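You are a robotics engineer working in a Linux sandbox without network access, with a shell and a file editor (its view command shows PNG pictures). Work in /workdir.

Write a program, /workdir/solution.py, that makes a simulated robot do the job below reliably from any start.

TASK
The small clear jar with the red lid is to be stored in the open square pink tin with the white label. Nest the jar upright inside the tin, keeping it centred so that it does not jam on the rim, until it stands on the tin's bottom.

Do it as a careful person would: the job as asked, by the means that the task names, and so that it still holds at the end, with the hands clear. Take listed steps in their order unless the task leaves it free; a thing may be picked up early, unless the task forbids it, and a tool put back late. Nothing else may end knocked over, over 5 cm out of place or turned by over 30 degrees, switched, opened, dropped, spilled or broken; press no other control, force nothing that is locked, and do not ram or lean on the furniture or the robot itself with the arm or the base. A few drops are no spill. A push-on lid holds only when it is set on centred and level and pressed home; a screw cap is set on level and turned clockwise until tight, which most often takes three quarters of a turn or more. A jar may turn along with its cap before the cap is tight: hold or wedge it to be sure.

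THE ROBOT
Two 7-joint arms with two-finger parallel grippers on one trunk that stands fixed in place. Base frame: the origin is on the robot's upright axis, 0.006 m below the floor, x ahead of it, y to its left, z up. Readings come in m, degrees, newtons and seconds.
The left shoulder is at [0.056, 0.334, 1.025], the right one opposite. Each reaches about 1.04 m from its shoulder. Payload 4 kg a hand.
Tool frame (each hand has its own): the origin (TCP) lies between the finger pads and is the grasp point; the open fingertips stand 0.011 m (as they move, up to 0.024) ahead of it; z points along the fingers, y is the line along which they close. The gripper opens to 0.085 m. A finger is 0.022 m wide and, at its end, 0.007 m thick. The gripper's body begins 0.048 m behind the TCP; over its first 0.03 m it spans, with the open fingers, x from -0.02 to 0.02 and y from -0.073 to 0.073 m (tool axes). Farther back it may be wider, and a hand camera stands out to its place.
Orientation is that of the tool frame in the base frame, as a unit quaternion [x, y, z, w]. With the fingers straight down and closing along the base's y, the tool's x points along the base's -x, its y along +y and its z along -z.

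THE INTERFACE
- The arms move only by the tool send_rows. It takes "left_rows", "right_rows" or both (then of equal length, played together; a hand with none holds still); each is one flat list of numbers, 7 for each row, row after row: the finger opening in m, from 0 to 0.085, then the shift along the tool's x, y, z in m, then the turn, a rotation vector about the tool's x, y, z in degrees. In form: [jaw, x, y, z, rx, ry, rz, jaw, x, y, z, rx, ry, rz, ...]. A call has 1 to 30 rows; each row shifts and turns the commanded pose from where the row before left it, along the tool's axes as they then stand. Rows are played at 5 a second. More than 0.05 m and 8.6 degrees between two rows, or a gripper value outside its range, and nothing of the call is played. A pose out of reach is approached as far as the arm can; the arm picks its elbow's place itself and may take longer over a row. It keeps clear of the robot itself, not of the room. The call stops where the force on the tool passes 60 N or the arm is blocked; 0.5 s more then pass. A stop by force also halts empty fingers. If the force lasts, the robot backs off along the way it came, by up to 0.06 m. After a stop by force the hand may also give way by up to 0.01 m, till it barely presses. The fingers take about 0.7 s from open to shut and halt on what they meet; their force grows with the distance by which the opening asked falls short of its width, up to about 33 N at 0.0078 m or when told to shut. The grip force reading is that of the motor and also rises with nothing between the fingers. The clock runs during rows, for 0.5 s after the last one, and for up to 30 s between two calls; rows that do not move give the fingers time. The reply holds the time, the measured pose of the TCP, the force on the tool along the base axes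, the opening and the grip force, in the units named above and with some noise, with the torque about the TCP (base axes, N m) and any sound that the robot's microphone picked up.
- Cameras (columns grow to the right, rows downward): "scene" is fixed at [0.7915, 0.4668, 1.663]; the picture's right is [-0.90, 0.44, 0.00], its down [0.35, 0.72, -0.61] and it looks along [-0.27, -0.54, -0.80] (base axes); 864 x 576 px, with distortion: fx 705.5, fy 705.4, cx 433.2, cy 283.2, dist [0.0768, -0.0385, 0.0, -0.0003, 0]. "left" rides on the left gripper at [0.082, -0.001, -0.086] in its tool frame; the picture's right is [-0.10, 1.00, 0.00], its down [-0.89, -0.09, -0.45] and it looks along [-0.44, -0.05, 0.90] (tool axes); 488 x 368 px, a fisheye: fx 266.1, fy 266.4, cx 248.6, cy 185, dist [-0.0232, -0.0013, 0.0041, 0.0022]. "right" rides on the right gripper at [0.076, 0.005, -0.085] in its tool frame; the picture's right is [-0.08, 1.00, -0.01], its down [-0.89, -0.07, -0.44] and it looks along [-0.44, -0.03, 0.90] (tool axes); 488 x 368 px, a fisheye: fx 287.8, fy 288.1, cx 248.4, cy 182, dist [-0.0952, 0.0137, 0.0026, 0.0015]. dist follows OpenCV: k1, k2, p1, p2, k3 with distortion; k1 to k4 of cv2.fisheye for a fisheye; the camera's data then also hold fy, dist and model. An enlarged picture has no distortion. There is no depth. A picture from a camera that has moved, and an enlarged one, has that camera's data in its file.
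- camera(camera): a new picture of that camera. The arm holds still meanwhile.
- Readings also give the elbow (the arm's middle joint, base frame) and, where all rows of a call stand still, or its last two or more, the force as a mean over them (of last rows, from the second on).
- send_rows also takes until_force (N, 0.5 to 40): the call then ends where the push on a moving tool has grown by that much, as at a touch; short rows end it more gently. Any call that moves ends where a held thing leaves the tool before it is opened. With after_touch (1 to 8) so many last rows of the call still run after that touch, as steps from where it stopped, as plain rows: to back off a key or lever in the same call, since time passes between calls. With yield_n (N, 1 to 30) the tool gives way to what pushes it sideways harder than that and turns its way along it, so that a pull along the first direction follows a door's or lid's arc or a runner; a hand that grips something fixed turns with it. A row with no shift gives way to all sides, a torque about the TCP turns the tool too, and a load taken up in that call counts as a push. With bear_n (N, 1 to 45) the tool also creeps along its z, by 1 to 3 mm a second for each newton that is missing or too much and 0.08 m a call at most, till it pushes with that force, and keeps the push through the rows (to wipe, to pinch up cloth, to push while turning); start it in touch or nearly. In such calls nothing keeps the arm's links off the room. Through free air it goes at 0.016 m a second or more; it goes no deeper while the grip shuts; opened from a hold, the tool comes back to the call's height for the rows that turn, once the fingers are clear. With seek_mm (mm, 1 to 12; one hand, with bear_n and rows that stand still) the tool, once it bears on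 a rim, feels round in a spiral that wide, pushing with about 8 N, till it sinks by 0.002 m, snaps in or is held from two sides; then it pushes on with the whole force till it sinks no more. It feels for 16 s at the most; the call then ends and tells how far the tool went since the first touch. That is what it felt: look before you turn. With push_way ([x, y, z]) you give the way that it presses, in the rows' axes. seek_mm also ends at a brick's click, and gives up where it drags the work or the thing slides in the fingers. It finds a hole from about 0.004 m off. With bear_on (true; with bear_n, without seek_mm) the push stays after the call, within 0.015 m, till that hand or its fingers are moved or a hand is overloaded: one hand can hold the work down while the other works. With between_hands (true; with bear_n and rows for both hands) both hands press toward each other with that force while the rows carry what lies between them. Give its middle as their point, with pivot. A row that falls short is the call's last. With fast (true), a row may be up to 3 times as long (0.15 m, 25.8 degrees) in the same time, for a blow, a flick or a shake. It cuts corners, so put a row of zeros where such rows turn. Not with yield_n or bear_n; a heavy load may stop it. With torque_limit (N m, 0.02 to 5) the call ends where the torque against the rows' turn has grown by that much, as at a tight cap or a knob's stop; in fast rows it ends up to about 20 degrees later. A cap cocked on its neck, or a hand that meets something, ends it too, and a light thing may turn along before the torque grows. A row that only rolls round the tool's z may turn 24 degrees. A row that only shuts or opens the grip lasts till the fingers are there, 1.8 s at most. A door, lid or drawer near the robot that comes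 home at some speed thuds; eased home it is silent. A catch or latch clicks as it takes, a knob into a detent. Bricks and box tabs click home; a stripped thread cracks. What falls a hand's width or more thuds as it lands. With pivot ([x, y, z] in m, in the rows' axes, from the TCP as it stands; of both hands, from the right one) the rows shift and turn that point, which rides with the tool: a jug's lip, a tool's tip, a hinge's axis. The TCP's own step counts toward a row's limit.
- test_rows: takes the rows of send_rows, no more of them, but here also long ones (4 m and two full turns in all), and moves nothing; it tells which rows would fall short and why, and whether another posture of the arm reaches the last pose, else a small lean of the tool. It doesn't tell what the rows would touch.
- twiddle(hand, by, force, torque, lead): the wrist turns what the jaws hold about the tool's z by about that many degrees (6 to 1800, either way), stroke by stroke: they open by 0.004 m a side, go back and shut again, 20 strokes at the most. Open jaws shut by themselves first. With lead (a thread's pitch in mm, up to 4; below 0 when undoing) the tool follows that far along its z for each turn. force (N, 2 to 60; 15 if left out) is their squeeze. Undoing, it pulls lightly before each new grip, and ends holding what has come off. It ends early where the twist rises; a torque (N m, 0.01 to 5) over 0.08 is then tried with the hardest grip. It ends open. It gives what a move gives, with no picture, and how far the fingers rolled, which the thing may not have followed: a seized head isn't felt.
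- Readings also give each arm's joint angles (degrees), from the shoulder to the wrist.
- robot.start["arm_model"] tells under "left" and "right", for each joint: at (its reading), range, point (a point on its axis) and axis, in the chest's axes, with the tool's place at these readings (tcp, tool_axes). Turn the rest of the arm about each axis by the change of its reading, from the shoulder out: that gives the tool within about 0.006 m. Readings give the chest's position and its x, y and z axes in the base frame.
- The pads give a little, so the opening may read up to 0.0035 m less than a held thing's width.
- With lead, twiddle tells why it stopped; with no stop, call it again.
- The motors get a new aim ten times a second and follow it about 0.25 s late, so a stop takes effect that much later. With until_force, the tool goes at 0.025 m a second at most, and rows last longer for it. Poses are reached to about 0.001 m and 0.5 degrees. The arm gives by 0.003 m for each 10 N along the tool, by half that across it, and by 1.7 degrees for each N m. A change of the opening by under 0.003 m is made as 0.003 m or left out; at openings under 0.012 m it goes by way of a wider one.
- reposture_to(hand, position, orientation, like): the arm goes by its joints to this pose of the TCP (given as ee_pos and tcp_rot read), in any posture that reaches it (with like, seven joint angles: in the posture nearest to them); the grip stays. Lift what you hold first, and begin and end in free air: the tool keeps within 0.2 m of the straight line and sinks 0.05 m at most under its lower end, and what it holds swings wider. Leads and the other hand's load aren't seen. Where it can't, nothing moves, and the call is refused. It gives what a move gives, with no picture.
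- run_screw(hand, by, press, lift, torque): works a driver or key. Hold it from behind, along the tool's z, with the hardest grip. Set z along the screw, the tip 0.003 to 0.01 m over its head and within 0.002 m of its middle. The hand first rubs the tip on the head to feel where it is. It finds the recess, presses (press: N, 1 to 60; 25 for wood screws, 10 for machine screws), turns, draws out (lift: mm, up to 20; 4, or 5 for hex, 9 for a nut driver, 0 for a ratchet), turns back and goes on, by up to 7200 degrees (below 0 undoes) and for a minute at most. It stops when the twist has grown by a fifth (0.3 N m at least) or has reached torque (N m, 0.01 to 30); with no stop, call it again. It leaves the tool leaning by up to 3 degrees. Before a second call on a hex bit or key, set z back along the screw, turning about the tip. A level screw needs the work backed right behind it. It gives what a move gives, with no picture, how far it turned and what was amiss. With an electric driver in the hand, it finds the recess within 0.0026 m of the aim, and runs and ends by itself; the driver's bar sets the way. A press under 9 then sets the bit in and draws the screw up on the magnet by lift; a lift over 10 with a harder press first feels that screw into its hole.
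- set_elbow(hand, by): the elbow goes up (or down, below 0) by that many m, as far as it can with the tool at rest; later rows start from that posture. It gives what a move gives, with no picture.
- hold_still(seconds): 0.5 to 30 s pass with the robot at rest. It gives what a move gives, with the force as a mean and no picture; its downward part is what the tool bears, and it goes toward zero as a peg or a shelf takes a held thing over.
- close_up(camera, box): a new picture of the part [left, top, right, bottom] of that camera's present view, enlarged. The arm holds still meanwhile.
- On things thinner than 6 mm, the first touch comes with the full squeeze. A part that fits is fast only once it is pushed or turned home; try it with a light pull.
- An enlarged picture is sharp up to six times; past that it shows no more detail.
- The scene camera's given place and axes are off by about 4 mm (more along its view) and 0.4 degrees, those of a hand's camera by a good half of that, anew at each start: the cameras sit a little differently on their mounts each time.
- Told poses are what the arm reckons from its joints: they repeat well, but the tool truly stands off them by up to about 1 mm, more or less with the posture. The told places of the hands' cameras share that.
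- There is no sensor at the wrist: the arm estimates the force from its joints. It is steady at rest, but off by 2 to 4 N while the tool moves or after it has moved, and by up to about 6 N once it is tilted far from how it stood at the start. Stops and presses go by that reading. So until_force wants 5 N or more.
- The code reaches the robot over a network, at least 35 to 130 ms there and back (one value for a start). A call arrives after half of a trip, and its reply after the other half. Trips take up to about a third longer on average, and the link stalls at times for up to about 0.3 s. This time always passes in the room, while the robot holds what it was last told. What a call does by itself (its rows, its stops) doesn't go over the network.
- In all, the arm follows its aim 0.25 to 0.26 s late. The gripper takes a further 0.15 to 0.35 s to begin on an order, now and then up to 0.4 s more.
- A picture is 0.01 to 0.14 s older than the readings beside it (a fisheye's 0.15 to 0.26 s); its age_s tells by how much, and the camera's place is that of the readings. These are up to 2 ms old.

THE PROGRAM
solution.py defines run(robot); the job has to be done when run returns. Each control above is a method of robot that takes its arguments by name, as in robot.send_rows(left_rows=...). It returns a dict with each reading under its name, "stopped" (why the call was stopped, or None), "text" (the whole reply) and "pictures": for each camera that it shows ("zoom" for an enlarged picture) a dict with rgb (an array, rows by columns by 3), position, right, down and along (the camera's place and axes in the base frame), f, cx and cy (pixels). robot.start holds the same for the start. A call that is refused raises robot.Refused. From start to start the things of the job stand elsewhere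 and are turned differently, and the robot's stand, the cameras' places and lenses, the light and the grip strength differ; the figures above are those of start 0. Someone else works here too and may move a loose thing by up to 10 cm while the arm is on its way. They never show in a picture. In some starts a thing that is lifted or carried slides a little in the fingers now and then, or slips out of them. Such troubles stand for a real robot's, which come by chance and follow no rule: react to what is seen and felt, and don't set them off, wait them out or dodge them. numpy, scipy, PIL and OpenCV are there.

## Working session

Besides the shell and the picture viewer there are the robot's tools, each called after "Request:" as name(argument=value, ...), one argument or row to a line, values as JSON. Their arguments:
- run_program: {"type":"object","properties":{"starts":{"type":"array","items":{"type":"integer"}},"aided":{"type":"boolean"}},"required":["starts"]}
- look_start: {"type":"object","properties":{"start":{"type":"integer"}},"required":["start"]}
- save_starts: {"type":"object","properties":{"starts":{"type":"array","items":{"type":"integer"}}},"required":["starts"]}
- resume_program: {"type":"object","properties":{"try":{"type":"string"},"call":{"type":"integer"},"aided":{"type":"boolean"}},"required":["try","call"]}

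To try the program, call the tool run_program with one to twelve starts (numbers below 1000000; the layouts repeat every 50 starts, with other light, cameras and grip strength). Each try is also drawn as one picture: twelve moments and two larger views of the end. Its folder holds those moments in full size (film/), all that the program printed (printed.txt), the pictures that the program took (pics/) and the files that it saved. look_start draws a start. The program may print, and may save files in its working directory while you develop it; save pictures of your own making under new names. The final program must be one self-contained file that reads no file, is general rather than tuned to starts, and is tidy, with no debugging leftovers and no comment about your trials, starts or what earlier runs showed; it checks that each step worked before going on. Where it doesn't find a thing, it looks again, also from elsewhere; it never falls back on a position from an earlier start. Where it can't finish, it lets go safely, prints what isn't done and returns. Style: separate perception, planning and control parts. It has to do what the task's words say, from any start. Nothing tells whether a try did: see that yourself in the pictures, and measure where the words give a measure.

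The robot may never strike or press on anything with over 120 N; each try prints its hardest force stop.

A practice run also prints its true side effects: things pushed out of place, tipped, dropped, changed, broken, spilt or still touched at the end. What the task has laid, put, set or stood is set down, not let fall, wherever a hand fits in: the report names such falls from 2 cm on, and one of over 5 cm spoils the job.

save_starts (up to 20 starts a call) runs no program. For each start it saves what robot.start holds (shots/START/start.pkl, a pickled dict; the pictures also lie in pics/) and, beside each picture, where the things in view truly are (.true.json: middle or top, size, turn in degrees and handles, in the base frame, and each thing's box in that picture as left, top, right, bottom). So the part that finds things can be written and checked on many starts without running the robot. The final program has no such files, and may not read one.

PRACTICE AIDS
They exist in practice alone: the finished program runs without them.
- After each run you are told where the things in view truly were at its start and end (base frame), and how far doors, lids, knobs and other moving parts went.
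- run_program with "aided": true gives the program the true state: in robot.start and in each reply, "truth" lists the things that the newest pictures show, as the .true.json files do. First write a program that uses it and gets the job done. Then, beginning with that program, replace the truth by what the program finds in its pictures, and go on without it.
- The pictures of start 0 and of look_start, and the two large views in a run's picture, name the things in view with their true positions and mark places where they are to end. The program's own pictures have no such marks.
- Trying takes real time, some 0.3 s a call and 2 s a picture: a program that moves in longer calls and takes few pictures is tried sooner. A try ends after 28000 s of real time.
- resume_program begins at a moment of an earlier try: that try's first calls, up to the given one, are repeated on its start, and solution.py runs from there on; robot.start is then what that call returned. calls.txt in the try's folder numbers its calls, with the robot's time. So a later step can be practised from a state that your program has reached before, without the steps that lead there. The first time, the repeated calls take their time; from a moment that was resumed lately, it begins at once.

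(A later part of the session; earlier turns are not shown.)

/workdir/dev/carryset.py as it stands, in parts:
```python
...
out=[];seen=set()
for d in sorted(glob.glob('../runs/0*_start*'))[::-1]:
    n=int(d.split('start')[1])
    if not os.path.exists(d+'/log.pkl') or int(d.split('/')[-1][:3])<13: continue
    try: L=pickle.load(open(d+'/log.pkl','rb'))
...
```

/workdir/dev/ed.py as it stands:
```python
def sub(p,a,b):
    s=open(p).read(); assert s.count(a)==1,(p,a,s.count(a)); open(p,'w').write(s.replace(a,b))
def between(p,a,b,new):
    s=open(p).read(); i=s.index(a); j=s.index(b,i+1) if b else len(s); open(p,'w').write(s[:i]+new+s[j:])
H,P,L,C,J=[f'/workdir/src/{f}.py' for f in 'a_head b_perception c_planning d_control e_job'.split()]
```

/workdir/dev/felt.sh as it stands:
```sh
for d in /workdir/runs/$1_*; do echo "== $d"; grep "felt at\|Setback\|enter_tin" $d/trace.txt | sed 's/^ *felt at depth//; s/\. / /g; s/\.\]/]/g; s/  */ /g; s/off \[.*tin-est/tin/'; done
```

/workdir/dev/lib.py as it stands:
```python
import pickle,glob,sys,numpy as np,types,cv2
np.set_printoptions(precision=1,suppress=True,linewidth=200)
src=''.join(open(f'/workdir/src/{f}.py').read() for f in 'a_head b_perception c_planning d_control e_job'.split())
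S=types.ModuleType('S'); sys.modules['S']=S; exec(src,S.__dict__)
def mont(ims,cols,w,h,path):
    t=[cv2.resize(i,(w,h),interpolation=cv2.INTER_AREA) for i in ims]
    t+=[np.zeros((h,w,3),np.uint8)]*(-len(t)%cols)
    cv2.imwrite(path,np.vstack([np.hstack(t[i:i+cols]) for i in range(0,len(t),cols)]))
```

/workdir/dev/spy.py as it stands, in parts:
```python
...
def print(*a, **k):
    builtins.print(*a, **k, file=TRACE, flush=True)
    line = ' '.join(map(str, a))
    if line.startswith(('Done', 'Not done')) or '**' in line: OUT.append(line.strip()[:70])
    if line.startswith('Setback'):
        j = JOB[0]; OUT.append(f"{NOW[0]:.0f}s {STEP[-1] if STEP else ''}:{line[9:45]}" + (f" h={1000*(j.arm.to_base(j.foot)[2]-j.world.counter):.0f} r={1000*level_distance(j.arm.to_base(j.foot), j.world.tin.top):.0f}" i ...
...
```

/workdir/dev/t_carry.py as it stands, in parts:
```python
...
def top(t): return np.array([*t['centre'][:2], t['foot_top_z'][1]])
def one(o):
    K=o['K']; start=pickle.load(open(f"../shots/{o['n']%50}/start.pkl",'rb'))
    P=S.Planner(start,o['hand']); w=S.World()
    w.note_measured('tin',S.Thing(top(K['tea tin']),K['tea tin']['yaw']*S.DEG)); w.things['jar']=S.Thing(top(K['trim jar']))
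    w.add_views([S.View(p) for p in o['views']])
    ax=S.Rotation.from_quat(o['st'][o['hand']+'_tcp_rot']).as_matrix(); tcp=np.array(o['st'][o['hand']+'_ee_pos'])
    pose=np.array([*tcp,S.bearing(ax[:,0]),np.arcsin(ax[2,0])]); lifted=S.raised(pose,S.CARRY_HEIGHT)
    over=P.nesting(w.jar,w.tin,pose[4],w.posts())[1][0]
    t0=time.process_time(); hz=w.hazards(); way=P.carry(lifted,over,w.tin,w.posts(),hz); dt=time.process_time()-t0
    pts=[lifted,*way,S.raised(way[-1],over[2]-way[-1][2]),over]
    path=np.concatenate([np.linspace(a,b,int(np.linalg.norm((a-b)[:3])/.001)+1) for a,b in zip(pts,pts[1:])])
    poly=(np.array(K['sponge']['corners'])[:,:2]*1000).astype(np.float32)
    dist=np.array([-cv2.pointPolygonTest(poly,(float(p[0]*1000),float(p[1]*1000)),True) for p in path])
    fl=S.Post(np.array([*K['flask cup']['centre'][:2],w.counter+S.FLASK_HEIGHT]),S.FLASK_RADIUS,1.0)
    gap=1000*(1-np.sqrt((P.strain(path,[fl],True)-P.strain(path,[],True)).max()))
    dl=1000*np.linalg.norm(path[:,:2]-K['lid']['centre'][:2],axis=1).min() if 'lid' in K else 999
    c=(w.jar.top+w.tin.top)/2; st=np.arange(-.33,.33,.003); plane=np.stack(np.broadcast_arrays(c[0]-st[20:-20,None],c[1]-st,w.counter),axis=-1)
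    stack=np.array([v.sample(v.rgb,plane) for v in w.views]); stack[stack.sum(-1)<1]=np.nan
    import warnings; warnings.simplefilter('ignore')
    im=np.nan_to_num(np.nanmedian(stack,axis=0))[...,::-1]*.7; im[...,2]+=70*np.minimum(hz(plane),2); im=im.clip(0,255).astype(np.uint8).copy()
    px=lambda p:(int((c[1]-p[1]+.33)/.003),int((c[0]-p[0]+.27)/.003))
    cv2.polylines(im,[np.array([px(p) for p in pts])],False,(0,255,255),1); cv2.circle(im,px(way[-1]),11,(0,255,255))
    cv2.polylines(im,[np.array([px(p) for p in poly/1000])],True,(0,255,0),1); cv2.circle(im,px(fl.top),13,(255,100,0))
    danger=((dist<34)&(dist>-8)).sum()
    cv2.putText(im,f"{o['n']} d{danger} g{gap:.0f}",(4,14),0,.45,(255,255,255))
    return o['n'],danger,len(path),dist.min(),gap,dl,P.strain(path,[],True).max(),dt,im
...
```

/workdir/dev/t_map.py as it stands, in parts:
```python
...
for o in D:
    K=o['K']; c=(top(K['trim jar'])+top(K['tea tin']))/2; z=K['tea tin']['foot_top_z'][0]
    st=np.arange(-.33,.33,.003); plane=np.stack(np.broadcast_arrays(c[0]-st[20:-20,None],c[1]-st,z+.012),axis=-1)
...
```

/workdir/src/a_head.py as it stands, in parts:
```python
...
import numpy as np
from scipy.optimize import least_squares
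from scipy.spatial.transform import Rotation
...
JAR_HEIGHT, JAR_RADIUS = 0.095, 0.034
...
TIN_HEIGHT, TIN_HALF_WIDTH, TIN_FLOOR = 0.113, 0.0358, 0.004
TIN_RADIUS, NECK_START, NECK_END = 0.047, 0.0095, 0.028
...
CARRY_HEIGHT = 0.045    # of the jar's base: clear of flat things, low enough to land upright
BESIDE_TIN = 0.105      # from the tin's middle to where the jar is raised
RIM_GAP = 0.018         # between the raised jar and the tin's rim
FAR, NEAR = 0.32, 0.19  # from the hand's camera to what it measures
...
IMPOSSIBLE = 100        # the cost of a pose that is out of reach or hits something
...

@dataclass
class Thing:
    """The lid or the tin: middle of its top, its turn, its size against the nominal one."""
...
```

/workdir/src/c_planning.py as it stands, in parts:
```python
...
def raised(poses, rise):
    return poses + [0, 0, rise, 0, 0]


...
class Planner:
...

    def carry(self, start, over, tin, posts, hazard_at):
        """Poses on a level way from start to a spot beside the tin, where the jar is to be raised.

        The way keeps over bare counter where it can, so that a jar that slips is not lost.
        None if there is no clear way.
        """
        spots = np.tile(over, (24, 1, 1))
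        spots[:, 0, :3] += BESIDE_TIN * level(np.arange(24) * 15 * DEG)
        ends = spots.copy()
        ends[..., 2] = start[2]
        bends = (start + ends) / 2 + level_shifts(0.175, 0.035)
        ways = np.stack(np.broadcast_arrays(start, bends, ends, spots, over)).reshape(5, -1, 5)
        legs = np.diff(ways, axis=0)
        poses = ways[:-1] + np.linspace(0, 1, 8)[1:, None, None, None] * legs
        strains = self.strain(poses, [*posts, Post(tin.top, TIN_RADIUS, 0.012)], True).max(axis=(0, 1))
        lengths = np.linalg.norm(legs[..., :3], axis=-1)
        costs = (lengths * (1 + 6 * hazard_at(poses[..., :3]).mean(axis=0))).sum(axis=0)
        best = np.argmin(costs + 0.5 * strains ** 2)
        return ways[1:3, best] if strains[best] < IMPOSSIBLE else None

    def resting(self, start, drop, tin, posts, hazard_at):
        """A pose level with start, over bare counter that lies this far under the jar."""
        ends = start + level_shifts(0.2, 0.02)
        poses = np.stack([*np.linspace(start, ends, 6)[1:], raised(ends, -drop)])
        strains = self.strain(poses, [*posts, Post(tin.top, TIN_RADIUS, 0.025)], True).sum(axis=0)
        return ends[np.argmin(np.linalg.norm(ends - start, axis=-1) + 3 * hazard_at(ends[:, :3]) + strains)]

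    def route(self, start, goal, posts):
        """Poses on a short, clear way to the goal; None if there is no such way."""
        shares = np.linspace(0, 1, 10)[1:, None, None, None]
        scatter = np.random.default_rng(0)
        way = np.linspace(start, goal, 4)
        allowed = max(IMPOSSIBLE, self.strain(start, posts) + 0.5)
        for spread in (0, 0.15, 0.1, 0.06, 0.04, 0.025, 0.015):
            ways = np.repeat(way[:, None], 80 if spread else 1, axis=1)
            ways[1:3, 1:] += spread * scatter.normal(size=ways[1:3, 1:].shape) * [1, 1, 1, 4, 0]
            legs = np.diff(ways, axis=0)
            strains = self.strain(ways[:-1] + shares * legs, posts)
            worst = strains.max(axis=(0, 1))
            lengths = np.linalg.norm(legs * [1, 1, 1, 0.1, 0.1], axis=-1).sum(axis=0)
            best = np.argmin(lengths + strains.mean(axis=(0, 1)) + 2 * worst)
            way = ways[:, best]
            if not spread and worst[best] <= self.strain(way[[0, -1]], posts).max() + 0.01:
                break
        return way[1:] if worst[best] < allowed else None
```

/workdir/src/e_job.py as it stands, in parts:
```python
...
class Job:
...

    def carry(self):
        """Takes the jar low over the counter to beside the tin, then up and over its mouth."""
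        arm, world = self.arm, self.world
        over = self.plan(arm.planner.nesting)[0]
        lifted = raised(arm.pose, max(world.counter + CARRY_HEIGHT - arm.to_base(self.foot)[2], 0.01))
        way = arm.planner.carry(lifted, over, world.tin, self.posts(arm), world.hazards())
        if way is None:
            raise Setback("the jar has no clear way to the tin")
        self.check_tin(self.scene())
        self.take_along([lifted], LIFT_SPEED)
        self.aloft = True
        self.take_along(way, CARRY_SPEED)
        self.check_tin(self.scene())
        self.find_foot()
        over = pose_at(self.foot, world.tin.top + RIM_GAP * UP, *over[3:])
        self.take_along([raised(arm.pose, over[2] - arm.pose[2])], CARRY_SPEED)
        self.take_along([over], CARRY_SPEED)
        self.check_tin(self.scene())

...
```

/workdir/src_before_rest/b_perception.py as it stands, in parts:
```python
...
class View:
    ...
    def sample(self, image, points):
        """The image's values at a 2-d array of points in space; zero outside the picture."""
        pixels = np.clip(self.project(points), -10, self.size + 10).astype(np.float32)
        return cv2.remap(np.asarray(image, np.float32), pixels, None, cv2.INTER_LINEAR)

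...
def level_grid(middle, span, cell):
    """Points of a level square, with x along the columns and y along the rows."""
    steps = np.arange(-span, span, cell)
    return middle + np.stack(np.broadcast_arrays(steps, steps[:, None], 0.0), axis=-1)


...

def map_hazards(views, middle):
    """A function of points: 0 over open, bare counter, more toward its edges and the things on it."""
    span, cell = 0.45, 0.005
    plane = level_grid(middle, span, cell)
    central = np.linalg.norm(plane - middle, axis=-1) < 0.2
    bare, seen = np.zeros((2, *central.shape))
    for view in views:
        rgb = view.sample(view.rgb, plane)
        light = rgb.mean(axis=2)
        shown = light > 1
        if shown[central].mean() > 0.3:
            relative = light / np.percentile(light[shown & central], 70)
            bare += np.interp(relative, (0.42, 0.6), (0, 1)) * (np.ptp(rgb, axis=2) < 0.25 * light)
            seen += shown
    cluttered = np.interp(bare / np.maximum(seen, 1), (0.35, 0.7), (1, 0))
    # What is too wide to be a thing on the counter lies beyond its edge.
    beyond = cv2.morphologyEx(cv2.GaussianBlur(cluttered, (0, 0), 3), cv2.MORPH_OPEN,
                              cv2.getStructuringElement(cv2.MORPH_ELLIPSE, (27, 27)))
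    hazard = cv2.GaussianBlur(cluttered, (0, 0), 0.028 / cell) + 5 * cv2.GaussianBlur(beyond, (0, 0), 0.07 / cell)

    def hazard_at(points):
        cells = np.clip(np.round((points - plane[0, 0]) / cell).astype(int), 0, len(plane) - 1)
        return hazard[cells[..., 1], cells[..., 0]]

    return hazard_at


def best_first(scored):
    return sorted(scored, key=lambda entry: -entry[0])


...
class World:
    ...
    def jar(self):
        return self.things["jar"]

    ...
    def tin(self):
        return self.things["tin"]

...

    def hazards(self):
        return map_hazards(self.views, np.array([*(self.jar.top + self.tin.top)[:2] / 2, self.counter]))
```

View /tmp/m.png

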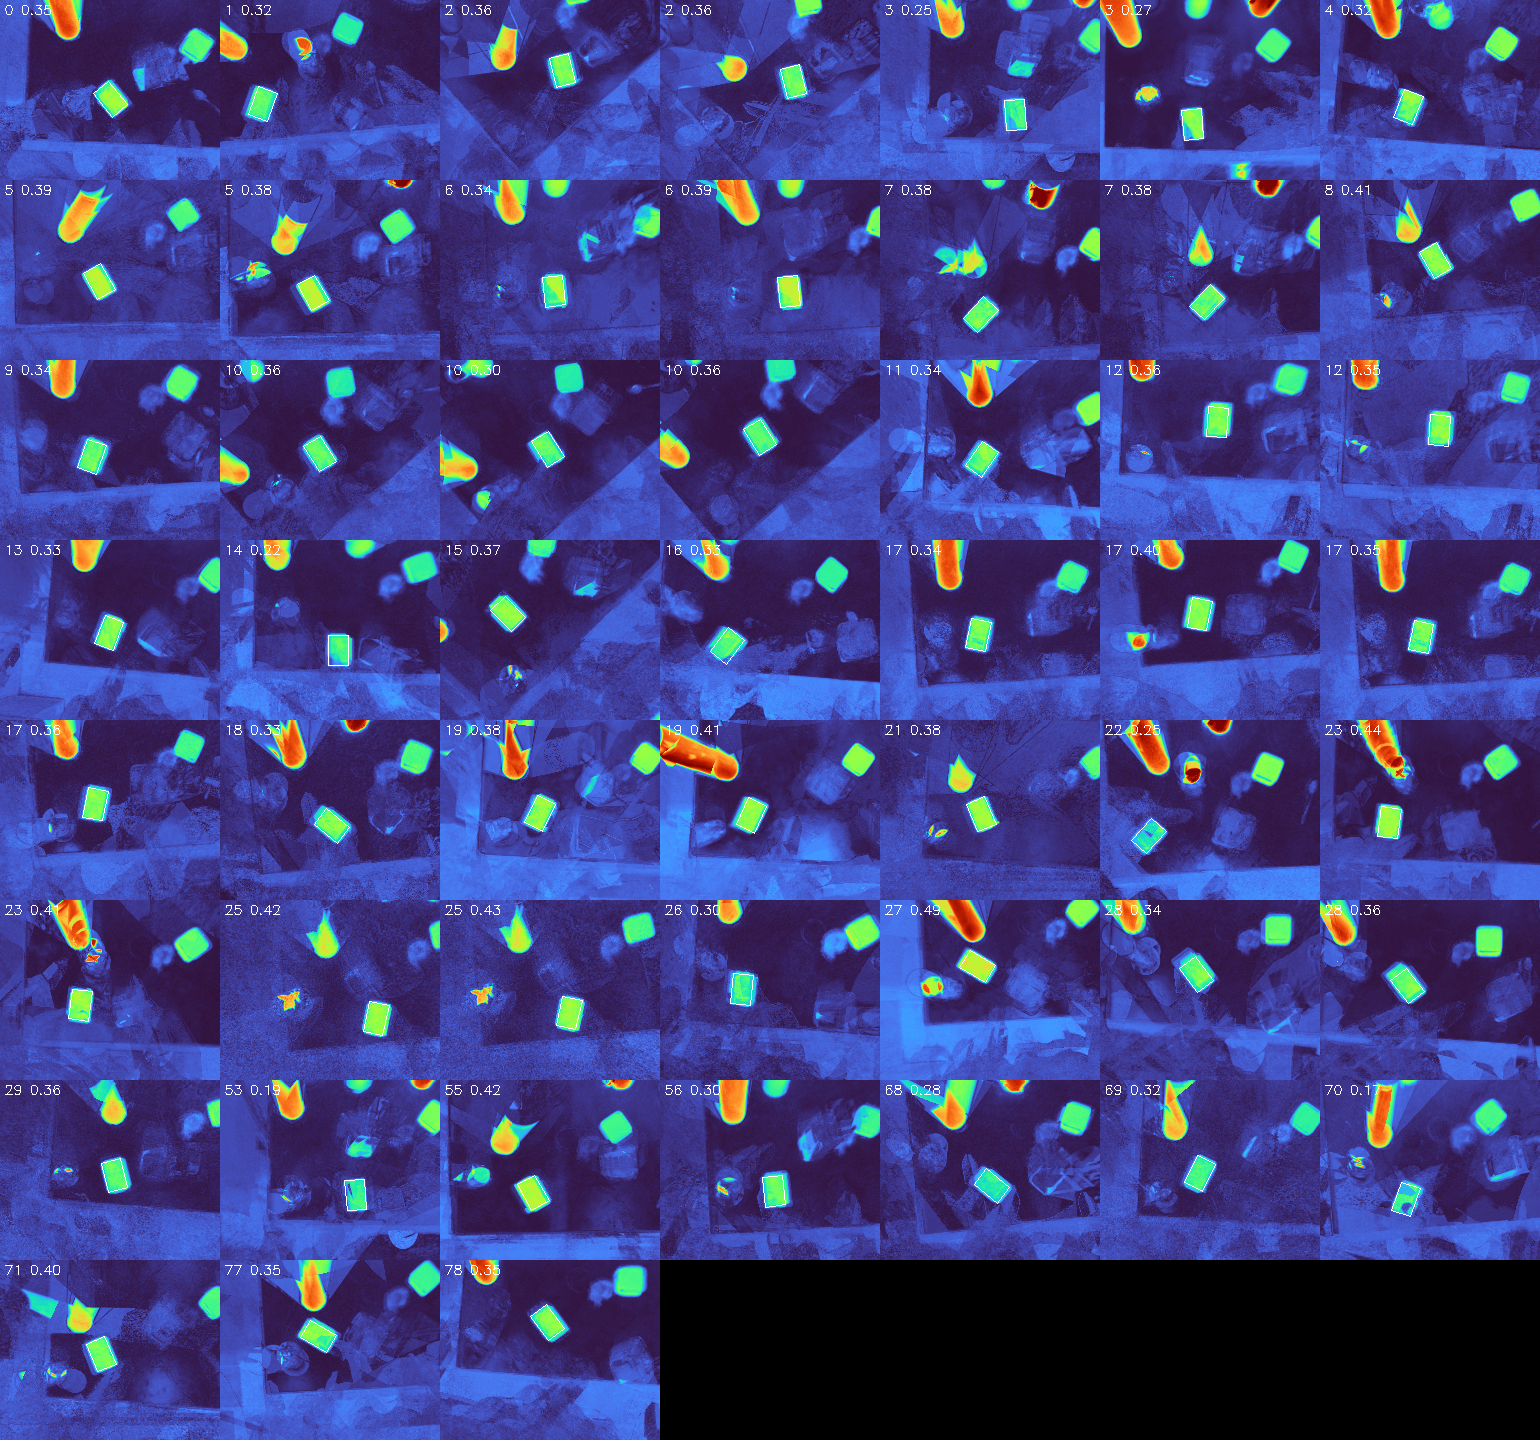

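```bash
cd /workdir/dev && cat > /tmp/e3.py <<'EOF'
from ed import *
between(P, "def map_hazards(", "def best_first", '''def map_hazards(views, jar, tin):
    """A function of points: 0 where a jar would land on bare counter, 1 or more on a thing or near an edge."""
    cell = 0.005
    middle = (jar.top + tin.top) / 2
    middle[2] = tin.top[2] - TIN_HEIGHT + 0.012
    plane = level_grid(middle, 0.45, cell)
    central = np.linalg.norm(plane - middle, axis=-1) < 0.2
    rgb = np.array([view.sample(view.rgb, plane) for view in views])
    light = np.ma.masked_less(rgb.mean(axis=3), 1)
    usual = np.array([np.percentile([1, *values[central].compressed()], 70) for values in light])
    dark = np.ma.median(light / usual[:, None, None], axis=0).filled(0) < 0.55
    coloured = np.ma.median(np.ptp(rgb, axis=3) / (light + 15), axis=0).filled(0) > 0.22
    for thing in (jar, tin):
        coloured &= np.linalg.norm((plane - thing.top)[..., :2], axis=-1) > 0.05

    def distance_to(mask, least_width):
        disc = cv2.getStructuringElement(cv2.MORPH_ELLIPSE, (round(least_width / cell),) * 2)
        return cell * distance_transform_edt(~binary_opening(mask, disc))

    hazard = (np.interp(distance_to(coloured, 0.025), (JAR_RADIUS, JAR_RADIUS + 0.02), (1, 0))
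              + np.interp(distance_to(dark, 0.135), (0.01, 0.05, 0.11), (5, 1, 0)))

    def hazard_at(points):
        cells = np.clip(np.round((points - plane[0, 0]) / cell).astype(int), 0, len(plane) - 1)
        return hazard[cells[..., 1], cells[..., 0]]

    return hazard_at


''')
between(P, "\n    def hazards(self):", None, "\n    def hazards(self):\n        return map_hazards(self.views, self.jar, self.tin)\n")
sub(H, "from scipy.optimize", "from scipy.ndimage import binary_opening, distance_transform_edt\nfrom scipy.optimize")
between(L, "    def carry(self", "    def resting", '''    def carry(self, start, over, tin, posts, hazard_at):
        """Poses on a level way from start to a spot beside the tin, where the jar is to be raised.

        The way keeps over bare counter where it can, so that a jar that slips lands upright.
        None if there is no clear way.
        """
        def judge(ways):
            poses, steps = along(np.stack([*ways[:-1], raised(ways[-2], over[2] - start[2]), ways[-1]]))
            strain = self.strain(poses, [*posts, Post(tin.top, TIN_RADIUS, 0.016)], True).max(axis=0)
            hazards = hazard_at(poses[..., :3]) + (poses[..., 2] > start[2] + 0.01)
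            return (steps * (1 + 8 * hazards)).sum(axis=0) + 3 * strain ** 2, strain

        way = np.linspace(start, over, 5)
        way[:-1, 2] = start[2]
        way, strain = improve(way, judge, [1, 1, 0, 4, 0], 300)
        return way[1:-1] if strain < IMPOSSIBLE else None

''')
between(L, "    def route(self", None, '''    def route(self, start, goal, posts):
        """Poses on a short, clear way to the goal; None if there is no such way."""
        def judge(ways):
            poses, steps = along(ways)
            strains = self.strain(poses, posts)
            return steps.sum(axis=0) + strains.mean(axis=0) + 2 * strains.max(axis=0), strains.max(axis=0)

        way = np.linspace(start, goal, 4)
        at_ends, strain = self.strain(way[[0, -1]], posts), judge(way)[1]
        if strain > at_ends.max() + 0.01:
            way, strain = improve(way, judge, [1, 1, 1, 4, 0], 80)
        return way[1:] if strain < max(IMPOSSIBLE, at_ends[0] + 0.5) else None
''')
sub(L, '''@dataclass
class Post:''', '''def along(ways):
    """Closely spaced poses on the way(s), and the length of the step to each."""
    poses = np.concatenate([ways[:1], *(np.linspace(a, b, 10)[1:] for a, b in zip(ways, ways[1:]))])
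    return poses[1:], np.linalg.norm(np.diff(poses, axis=0) * [1, 1, 1, 0.1, 0.1], axis=-1)


def improve(way, judge, freedom, count):
    """Random search over a way's inner poses. judge(ways) gives their costs and their worst strains."""
    scatter = np.random.default_rng(0)
    for spread in np.geomspace(0.15, 0.008, 8):
        ways = np.repeat(way[:, None], count, axis=1)
        ways[1:-1, 1:] += spread * scatter.normal(size=ways[1:-1, 1:].shape) * freedom
        way = ways[:, judge(ways)[0].argmin()]
    return way, judge(way)[1]


@dataclass
class Post:''')
sub(H, "BESIDE_TIN = 0.105      # from the tin's middle to where the jar is raised\n", "")
EOF
PYTHONPATH=. python3 /tmp/e3.py; sed -i 's/Pool(8)/Pool(2)/' t_carry.py; python3 t_carry.py
```

```text
danger share 0.106 mean danger 48 len 456 cases 23 / 52 flask gaps [11.9 16.7 27.3 28.  28.7 30.3] lid [106.  115.  115.5 126.9] strain [0.2 0.3 0.3 0.6] time 0.6153584070000022
```

View /tmp/m.png

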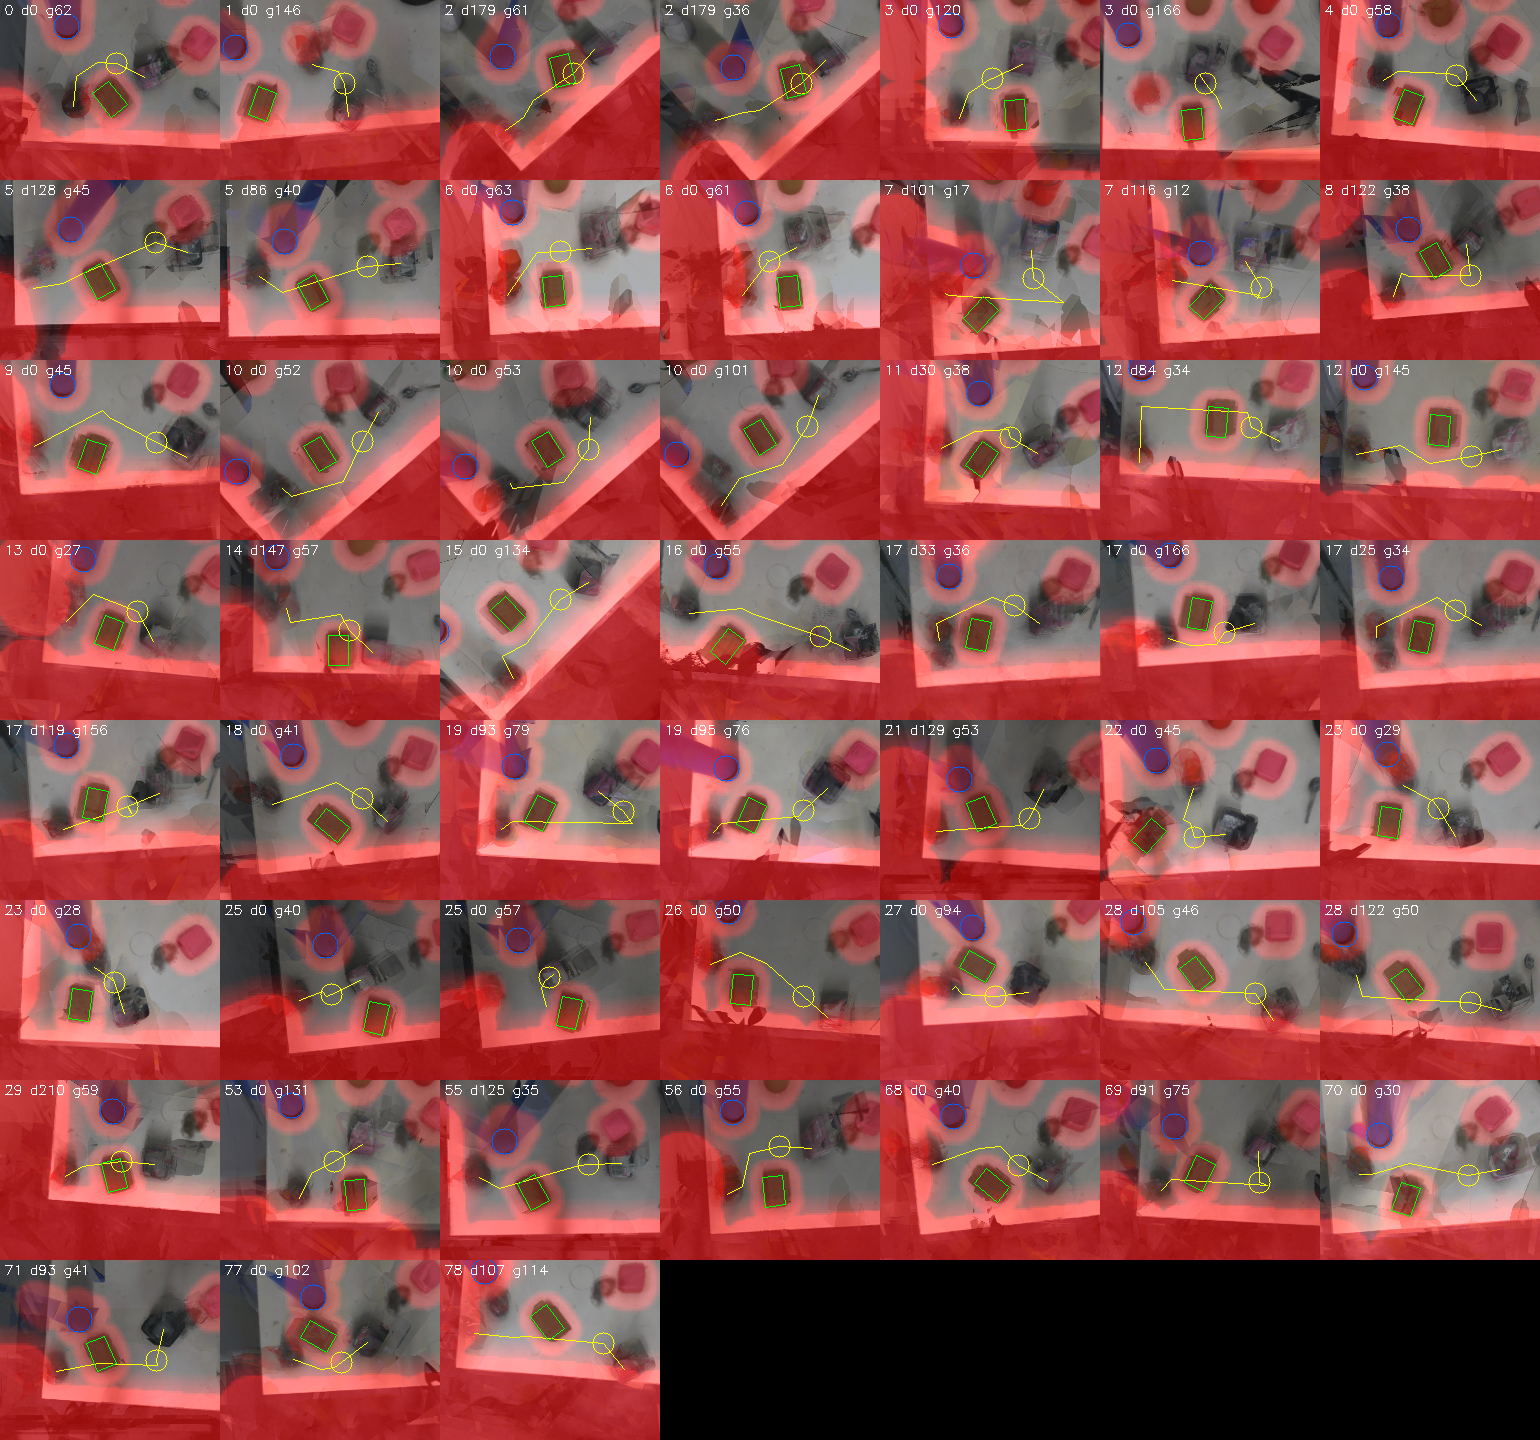

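```bash
cd /workdir/dev && cat > /tmp/e4.py <<'EOF'
from ed import *
sub(P, "(JAR_RADIUS, JAR_RADIUS + 0.02), (1, 0))", "(0.015, JAR_RADIUS, 0.06), (1, 0.2, 0))")
sub(P, "(0.01, 0.05, 0.11), (5, 1, 0))", "(0.01, 0.05, 0.1), (4, 0.4, 0))")
between(L, "def along(", "def improve", '''def along(ways, count=10):
    """So many poses on each leg of the way(s), and the length of the step to each."""
    poses = np.concatenate([ways[:1], *(np.linspace(a, b, count + 1)[1:] for a, b in zip(ways, ways[1:]))])
    return poses[1:], np.linalg.norm(np.diff(poses, axis=0) * [1, 1, 1, 0.05, 0.05], axis=-1)


''')
between(L, "            poses, steps = along(np.stack", "        way = np.linspace(start, over, 5)", '''            ways = np.stack([*ways[:-1], raised(ways[-2], over[2] - start[2]), ways[-1]])
            strain = self.strain(along(ways)[0], [*posts, Post(tin.top, TIN_RADIUS, 0.016)], True).max(axis=0)
            poses, steps = along(ways, 40)
            hazards = hazard_at(poses[..., :3]) + (poses[..., 2] > start[2] + 0.01)
            return (steps * (1 + 10 * hazards)).sum(axis=0) + 4 * strain ** 2, strain

''')
sub(L, "[1, 1, 0, 4, 0], 300)", "[0.7, 0.7, 0, 3, 0], 800)")
EOF
PYTHONPATH=. python3 /tmp/e4.py; sed -i 's/danger=((dist<34)&(dist>-8)).sum()/danger=((dist<28)\&(dist>-8)).sum()/' t_carry.py; python3 t_carry.py
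```

```text
danger share 0.027 mean danger 12 len 450 cases 10 / 52 flask gaps [11.9 13.7 21.2 28.  28.2 28.7] lid [114.7 114.8 115.5 126.9] strain [0.1 0.2 0.3 0.6] time 1.366848005999998
```

View /tmp/m.png

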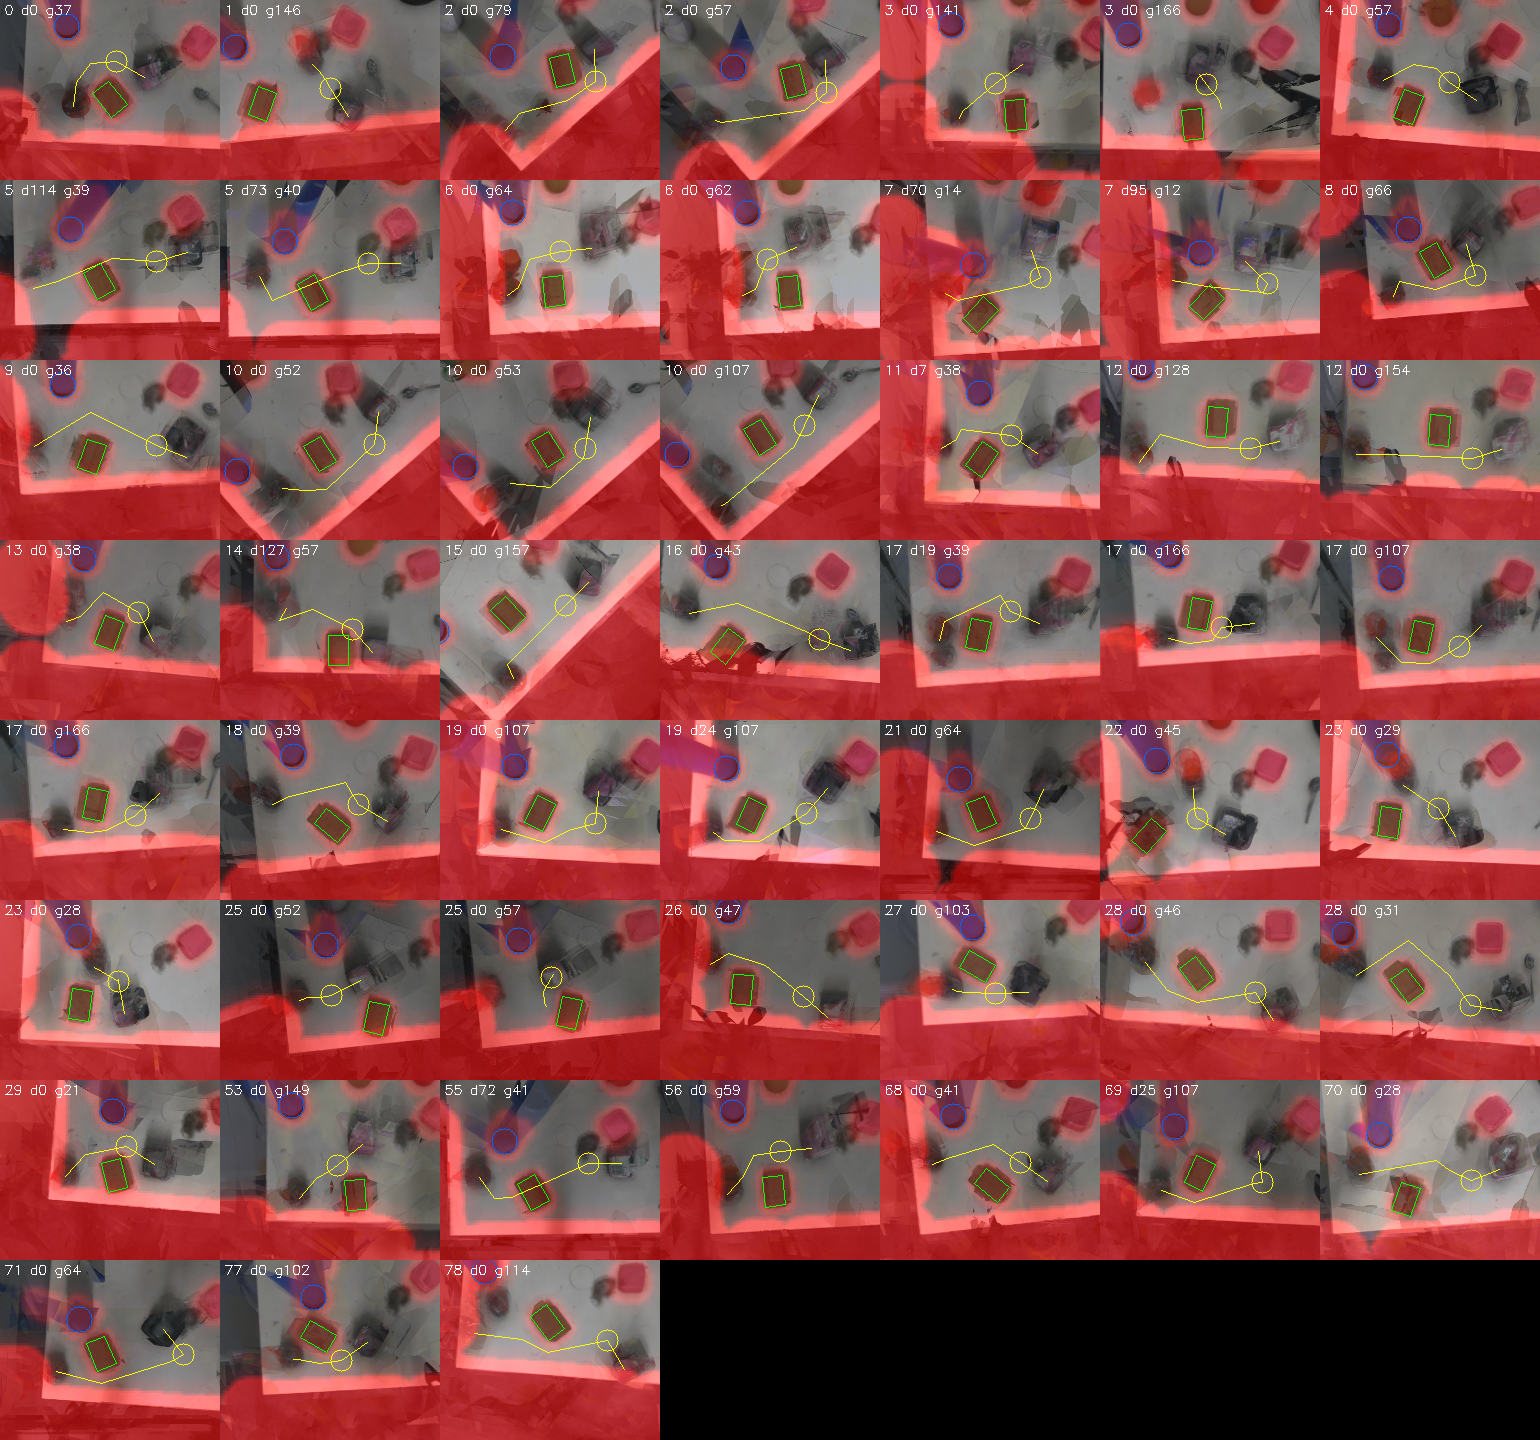

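```bash
cd /workdir/dev && cat > t_land.py <<'EOF'
from lib import *
import re,os
for d in sorted(glob.glob('../runs/0*_start*')):
    maps=sorted(glob.glob(d+'/map*.png'))
    f=d+'/trace.txt' if os.path.exists(d+'/trace.txt') else d+'/printed.txt'
    if not maps: continue
    ts=[float(x) for x in re.findall(r't=([\d.]+) .*left the tool',open(f).read())]
    if not ts: continue
    L=pickle.load(open(d+'/log.pkl','rb'))
    for t in ts:
        ms=[m for m in maps if int(m[-8:-4])<=t]
        if not ms: continue
        m=ms[-1]; t0=int(m[-8:-4])
        K0=[e[4] for e in L if e[3]['t']<=t0+1][-1]; E=[e for e in L if e[3]['t']>t+1]
        if not E: continue
        K1=E[min(2,len(E)-1)][4]
        c=(np.array(K0['trim jar']['centre'])+K0['tea tin']['centre'])/2
        im=cv2.imread(m); r,col=np.nonzero((im==(0,255,255)).all(-1)); P=np.stack([c[0]+.36-(r+.5)*.003,c[1]+.36-(col+.5)*.003],1)
        j=np.array(K1['trim jar']['centre'])
        print(d[8:],f"dt {t-t0:.1f} off way {1000*np.linalg.norm(P-j[:2],axis=1).min():.0f} from start {1000*np.linalg.norm((j-K0['trim jar']['centre'])[:2]):.0f} to tin {1000*np.linalg.norm((j-K1['tea tin']['centre'])[:2]):.0f} tilt {K1['trim jar']['tilt']} dz {1000*(j[2]-K0['trim jar']['centre'][2]):.0f} sponge moved {1000*np.linalg.norm(np.subtract(K1['sponge']['centre'],K0['sponge']['centre'])):.0f}")
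EOF
python3 t_land.py
```

```text
016_start3 dt 4.9 off way 15 from start 61 to tin 198 tilt 0 dz 0 sponge moved 0
016_start3 dt 3.2 off way 11 from start 2 to tin 198 tilt 0 dz 0 sponge moved 0
016_start5 dt 2.3 off way 13 from start 12 to tin 430 tilt 0 dz 0 sponge moved 0
016_start5 dt 1.8 off way 4 from start 4 to tin 432 tilt 0 dz 0 sponge moved 0
016_start6 dt 4.4 off way 3 from start 47 to tin 173 tilt 0 dz 0 sponge moved 0
016_start6 dt 4.6 off way 9 from start 32 to tin 148 tilt 0 dz 0 sponge moved 0
019_start26 dt 4.0 off way 7 from start 5 to tin 389 tilt 0 dz 0 sponge moved 0
019_start28 dt 6.5 off way 3 from start 294 to tin 181 tilt 0 dz 0 sponge moved 0
020_start26 dt 2.4 off way 6 from start 3 to tin 386 tilt 0 dz 0 sponge moved 0
020_start26 dt 5.4 off way 5 from start 289 to tin 156 tilt 0 dz 0 sponge moved 0
020_start26 dt 4.4 off way 3 from start 44 to tin 120 tilt 0 dz 0 sponge moved 0
020_start26 dt 3.0 off way 5 from start 4 to tin 123 tilt 0 dz 0 sponge moved 0
020_start71 dt 2.8 off way 15 from start 14 to tin 98 tilt 0 dz 0 sponge moved 0
020_start71 dt 3.1 off way 4 from start 4 to tin 95 tilt 0 dz 0 sponge moved 0
021_start23 dt 4.0 off way 8 from start 49 to tin 181 tilt 0 dz 0 sponge moved 0
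021_start23 dt 3.7 off way 8 from start 8 to tin 189 tilt 0 dz 0 sponge moved 0
022_start3 dt 4.1 off way 3 from start 50 to tin 198 tilt 0 dz 0 sponge moved 0
022_start3 dt 2.3 off way 7 from start 1 to tin 198 tilt 0 dz 0 sponge moved 0
022_start5 dt 5.3 off way 36 from start 333 to tin 165 tilt 90 dz -13 sponge moved 2
022_start6 dt 2.1 off way 4 from start 6 to tin 148 tilt 0 dz 0 sponge moved 0
```

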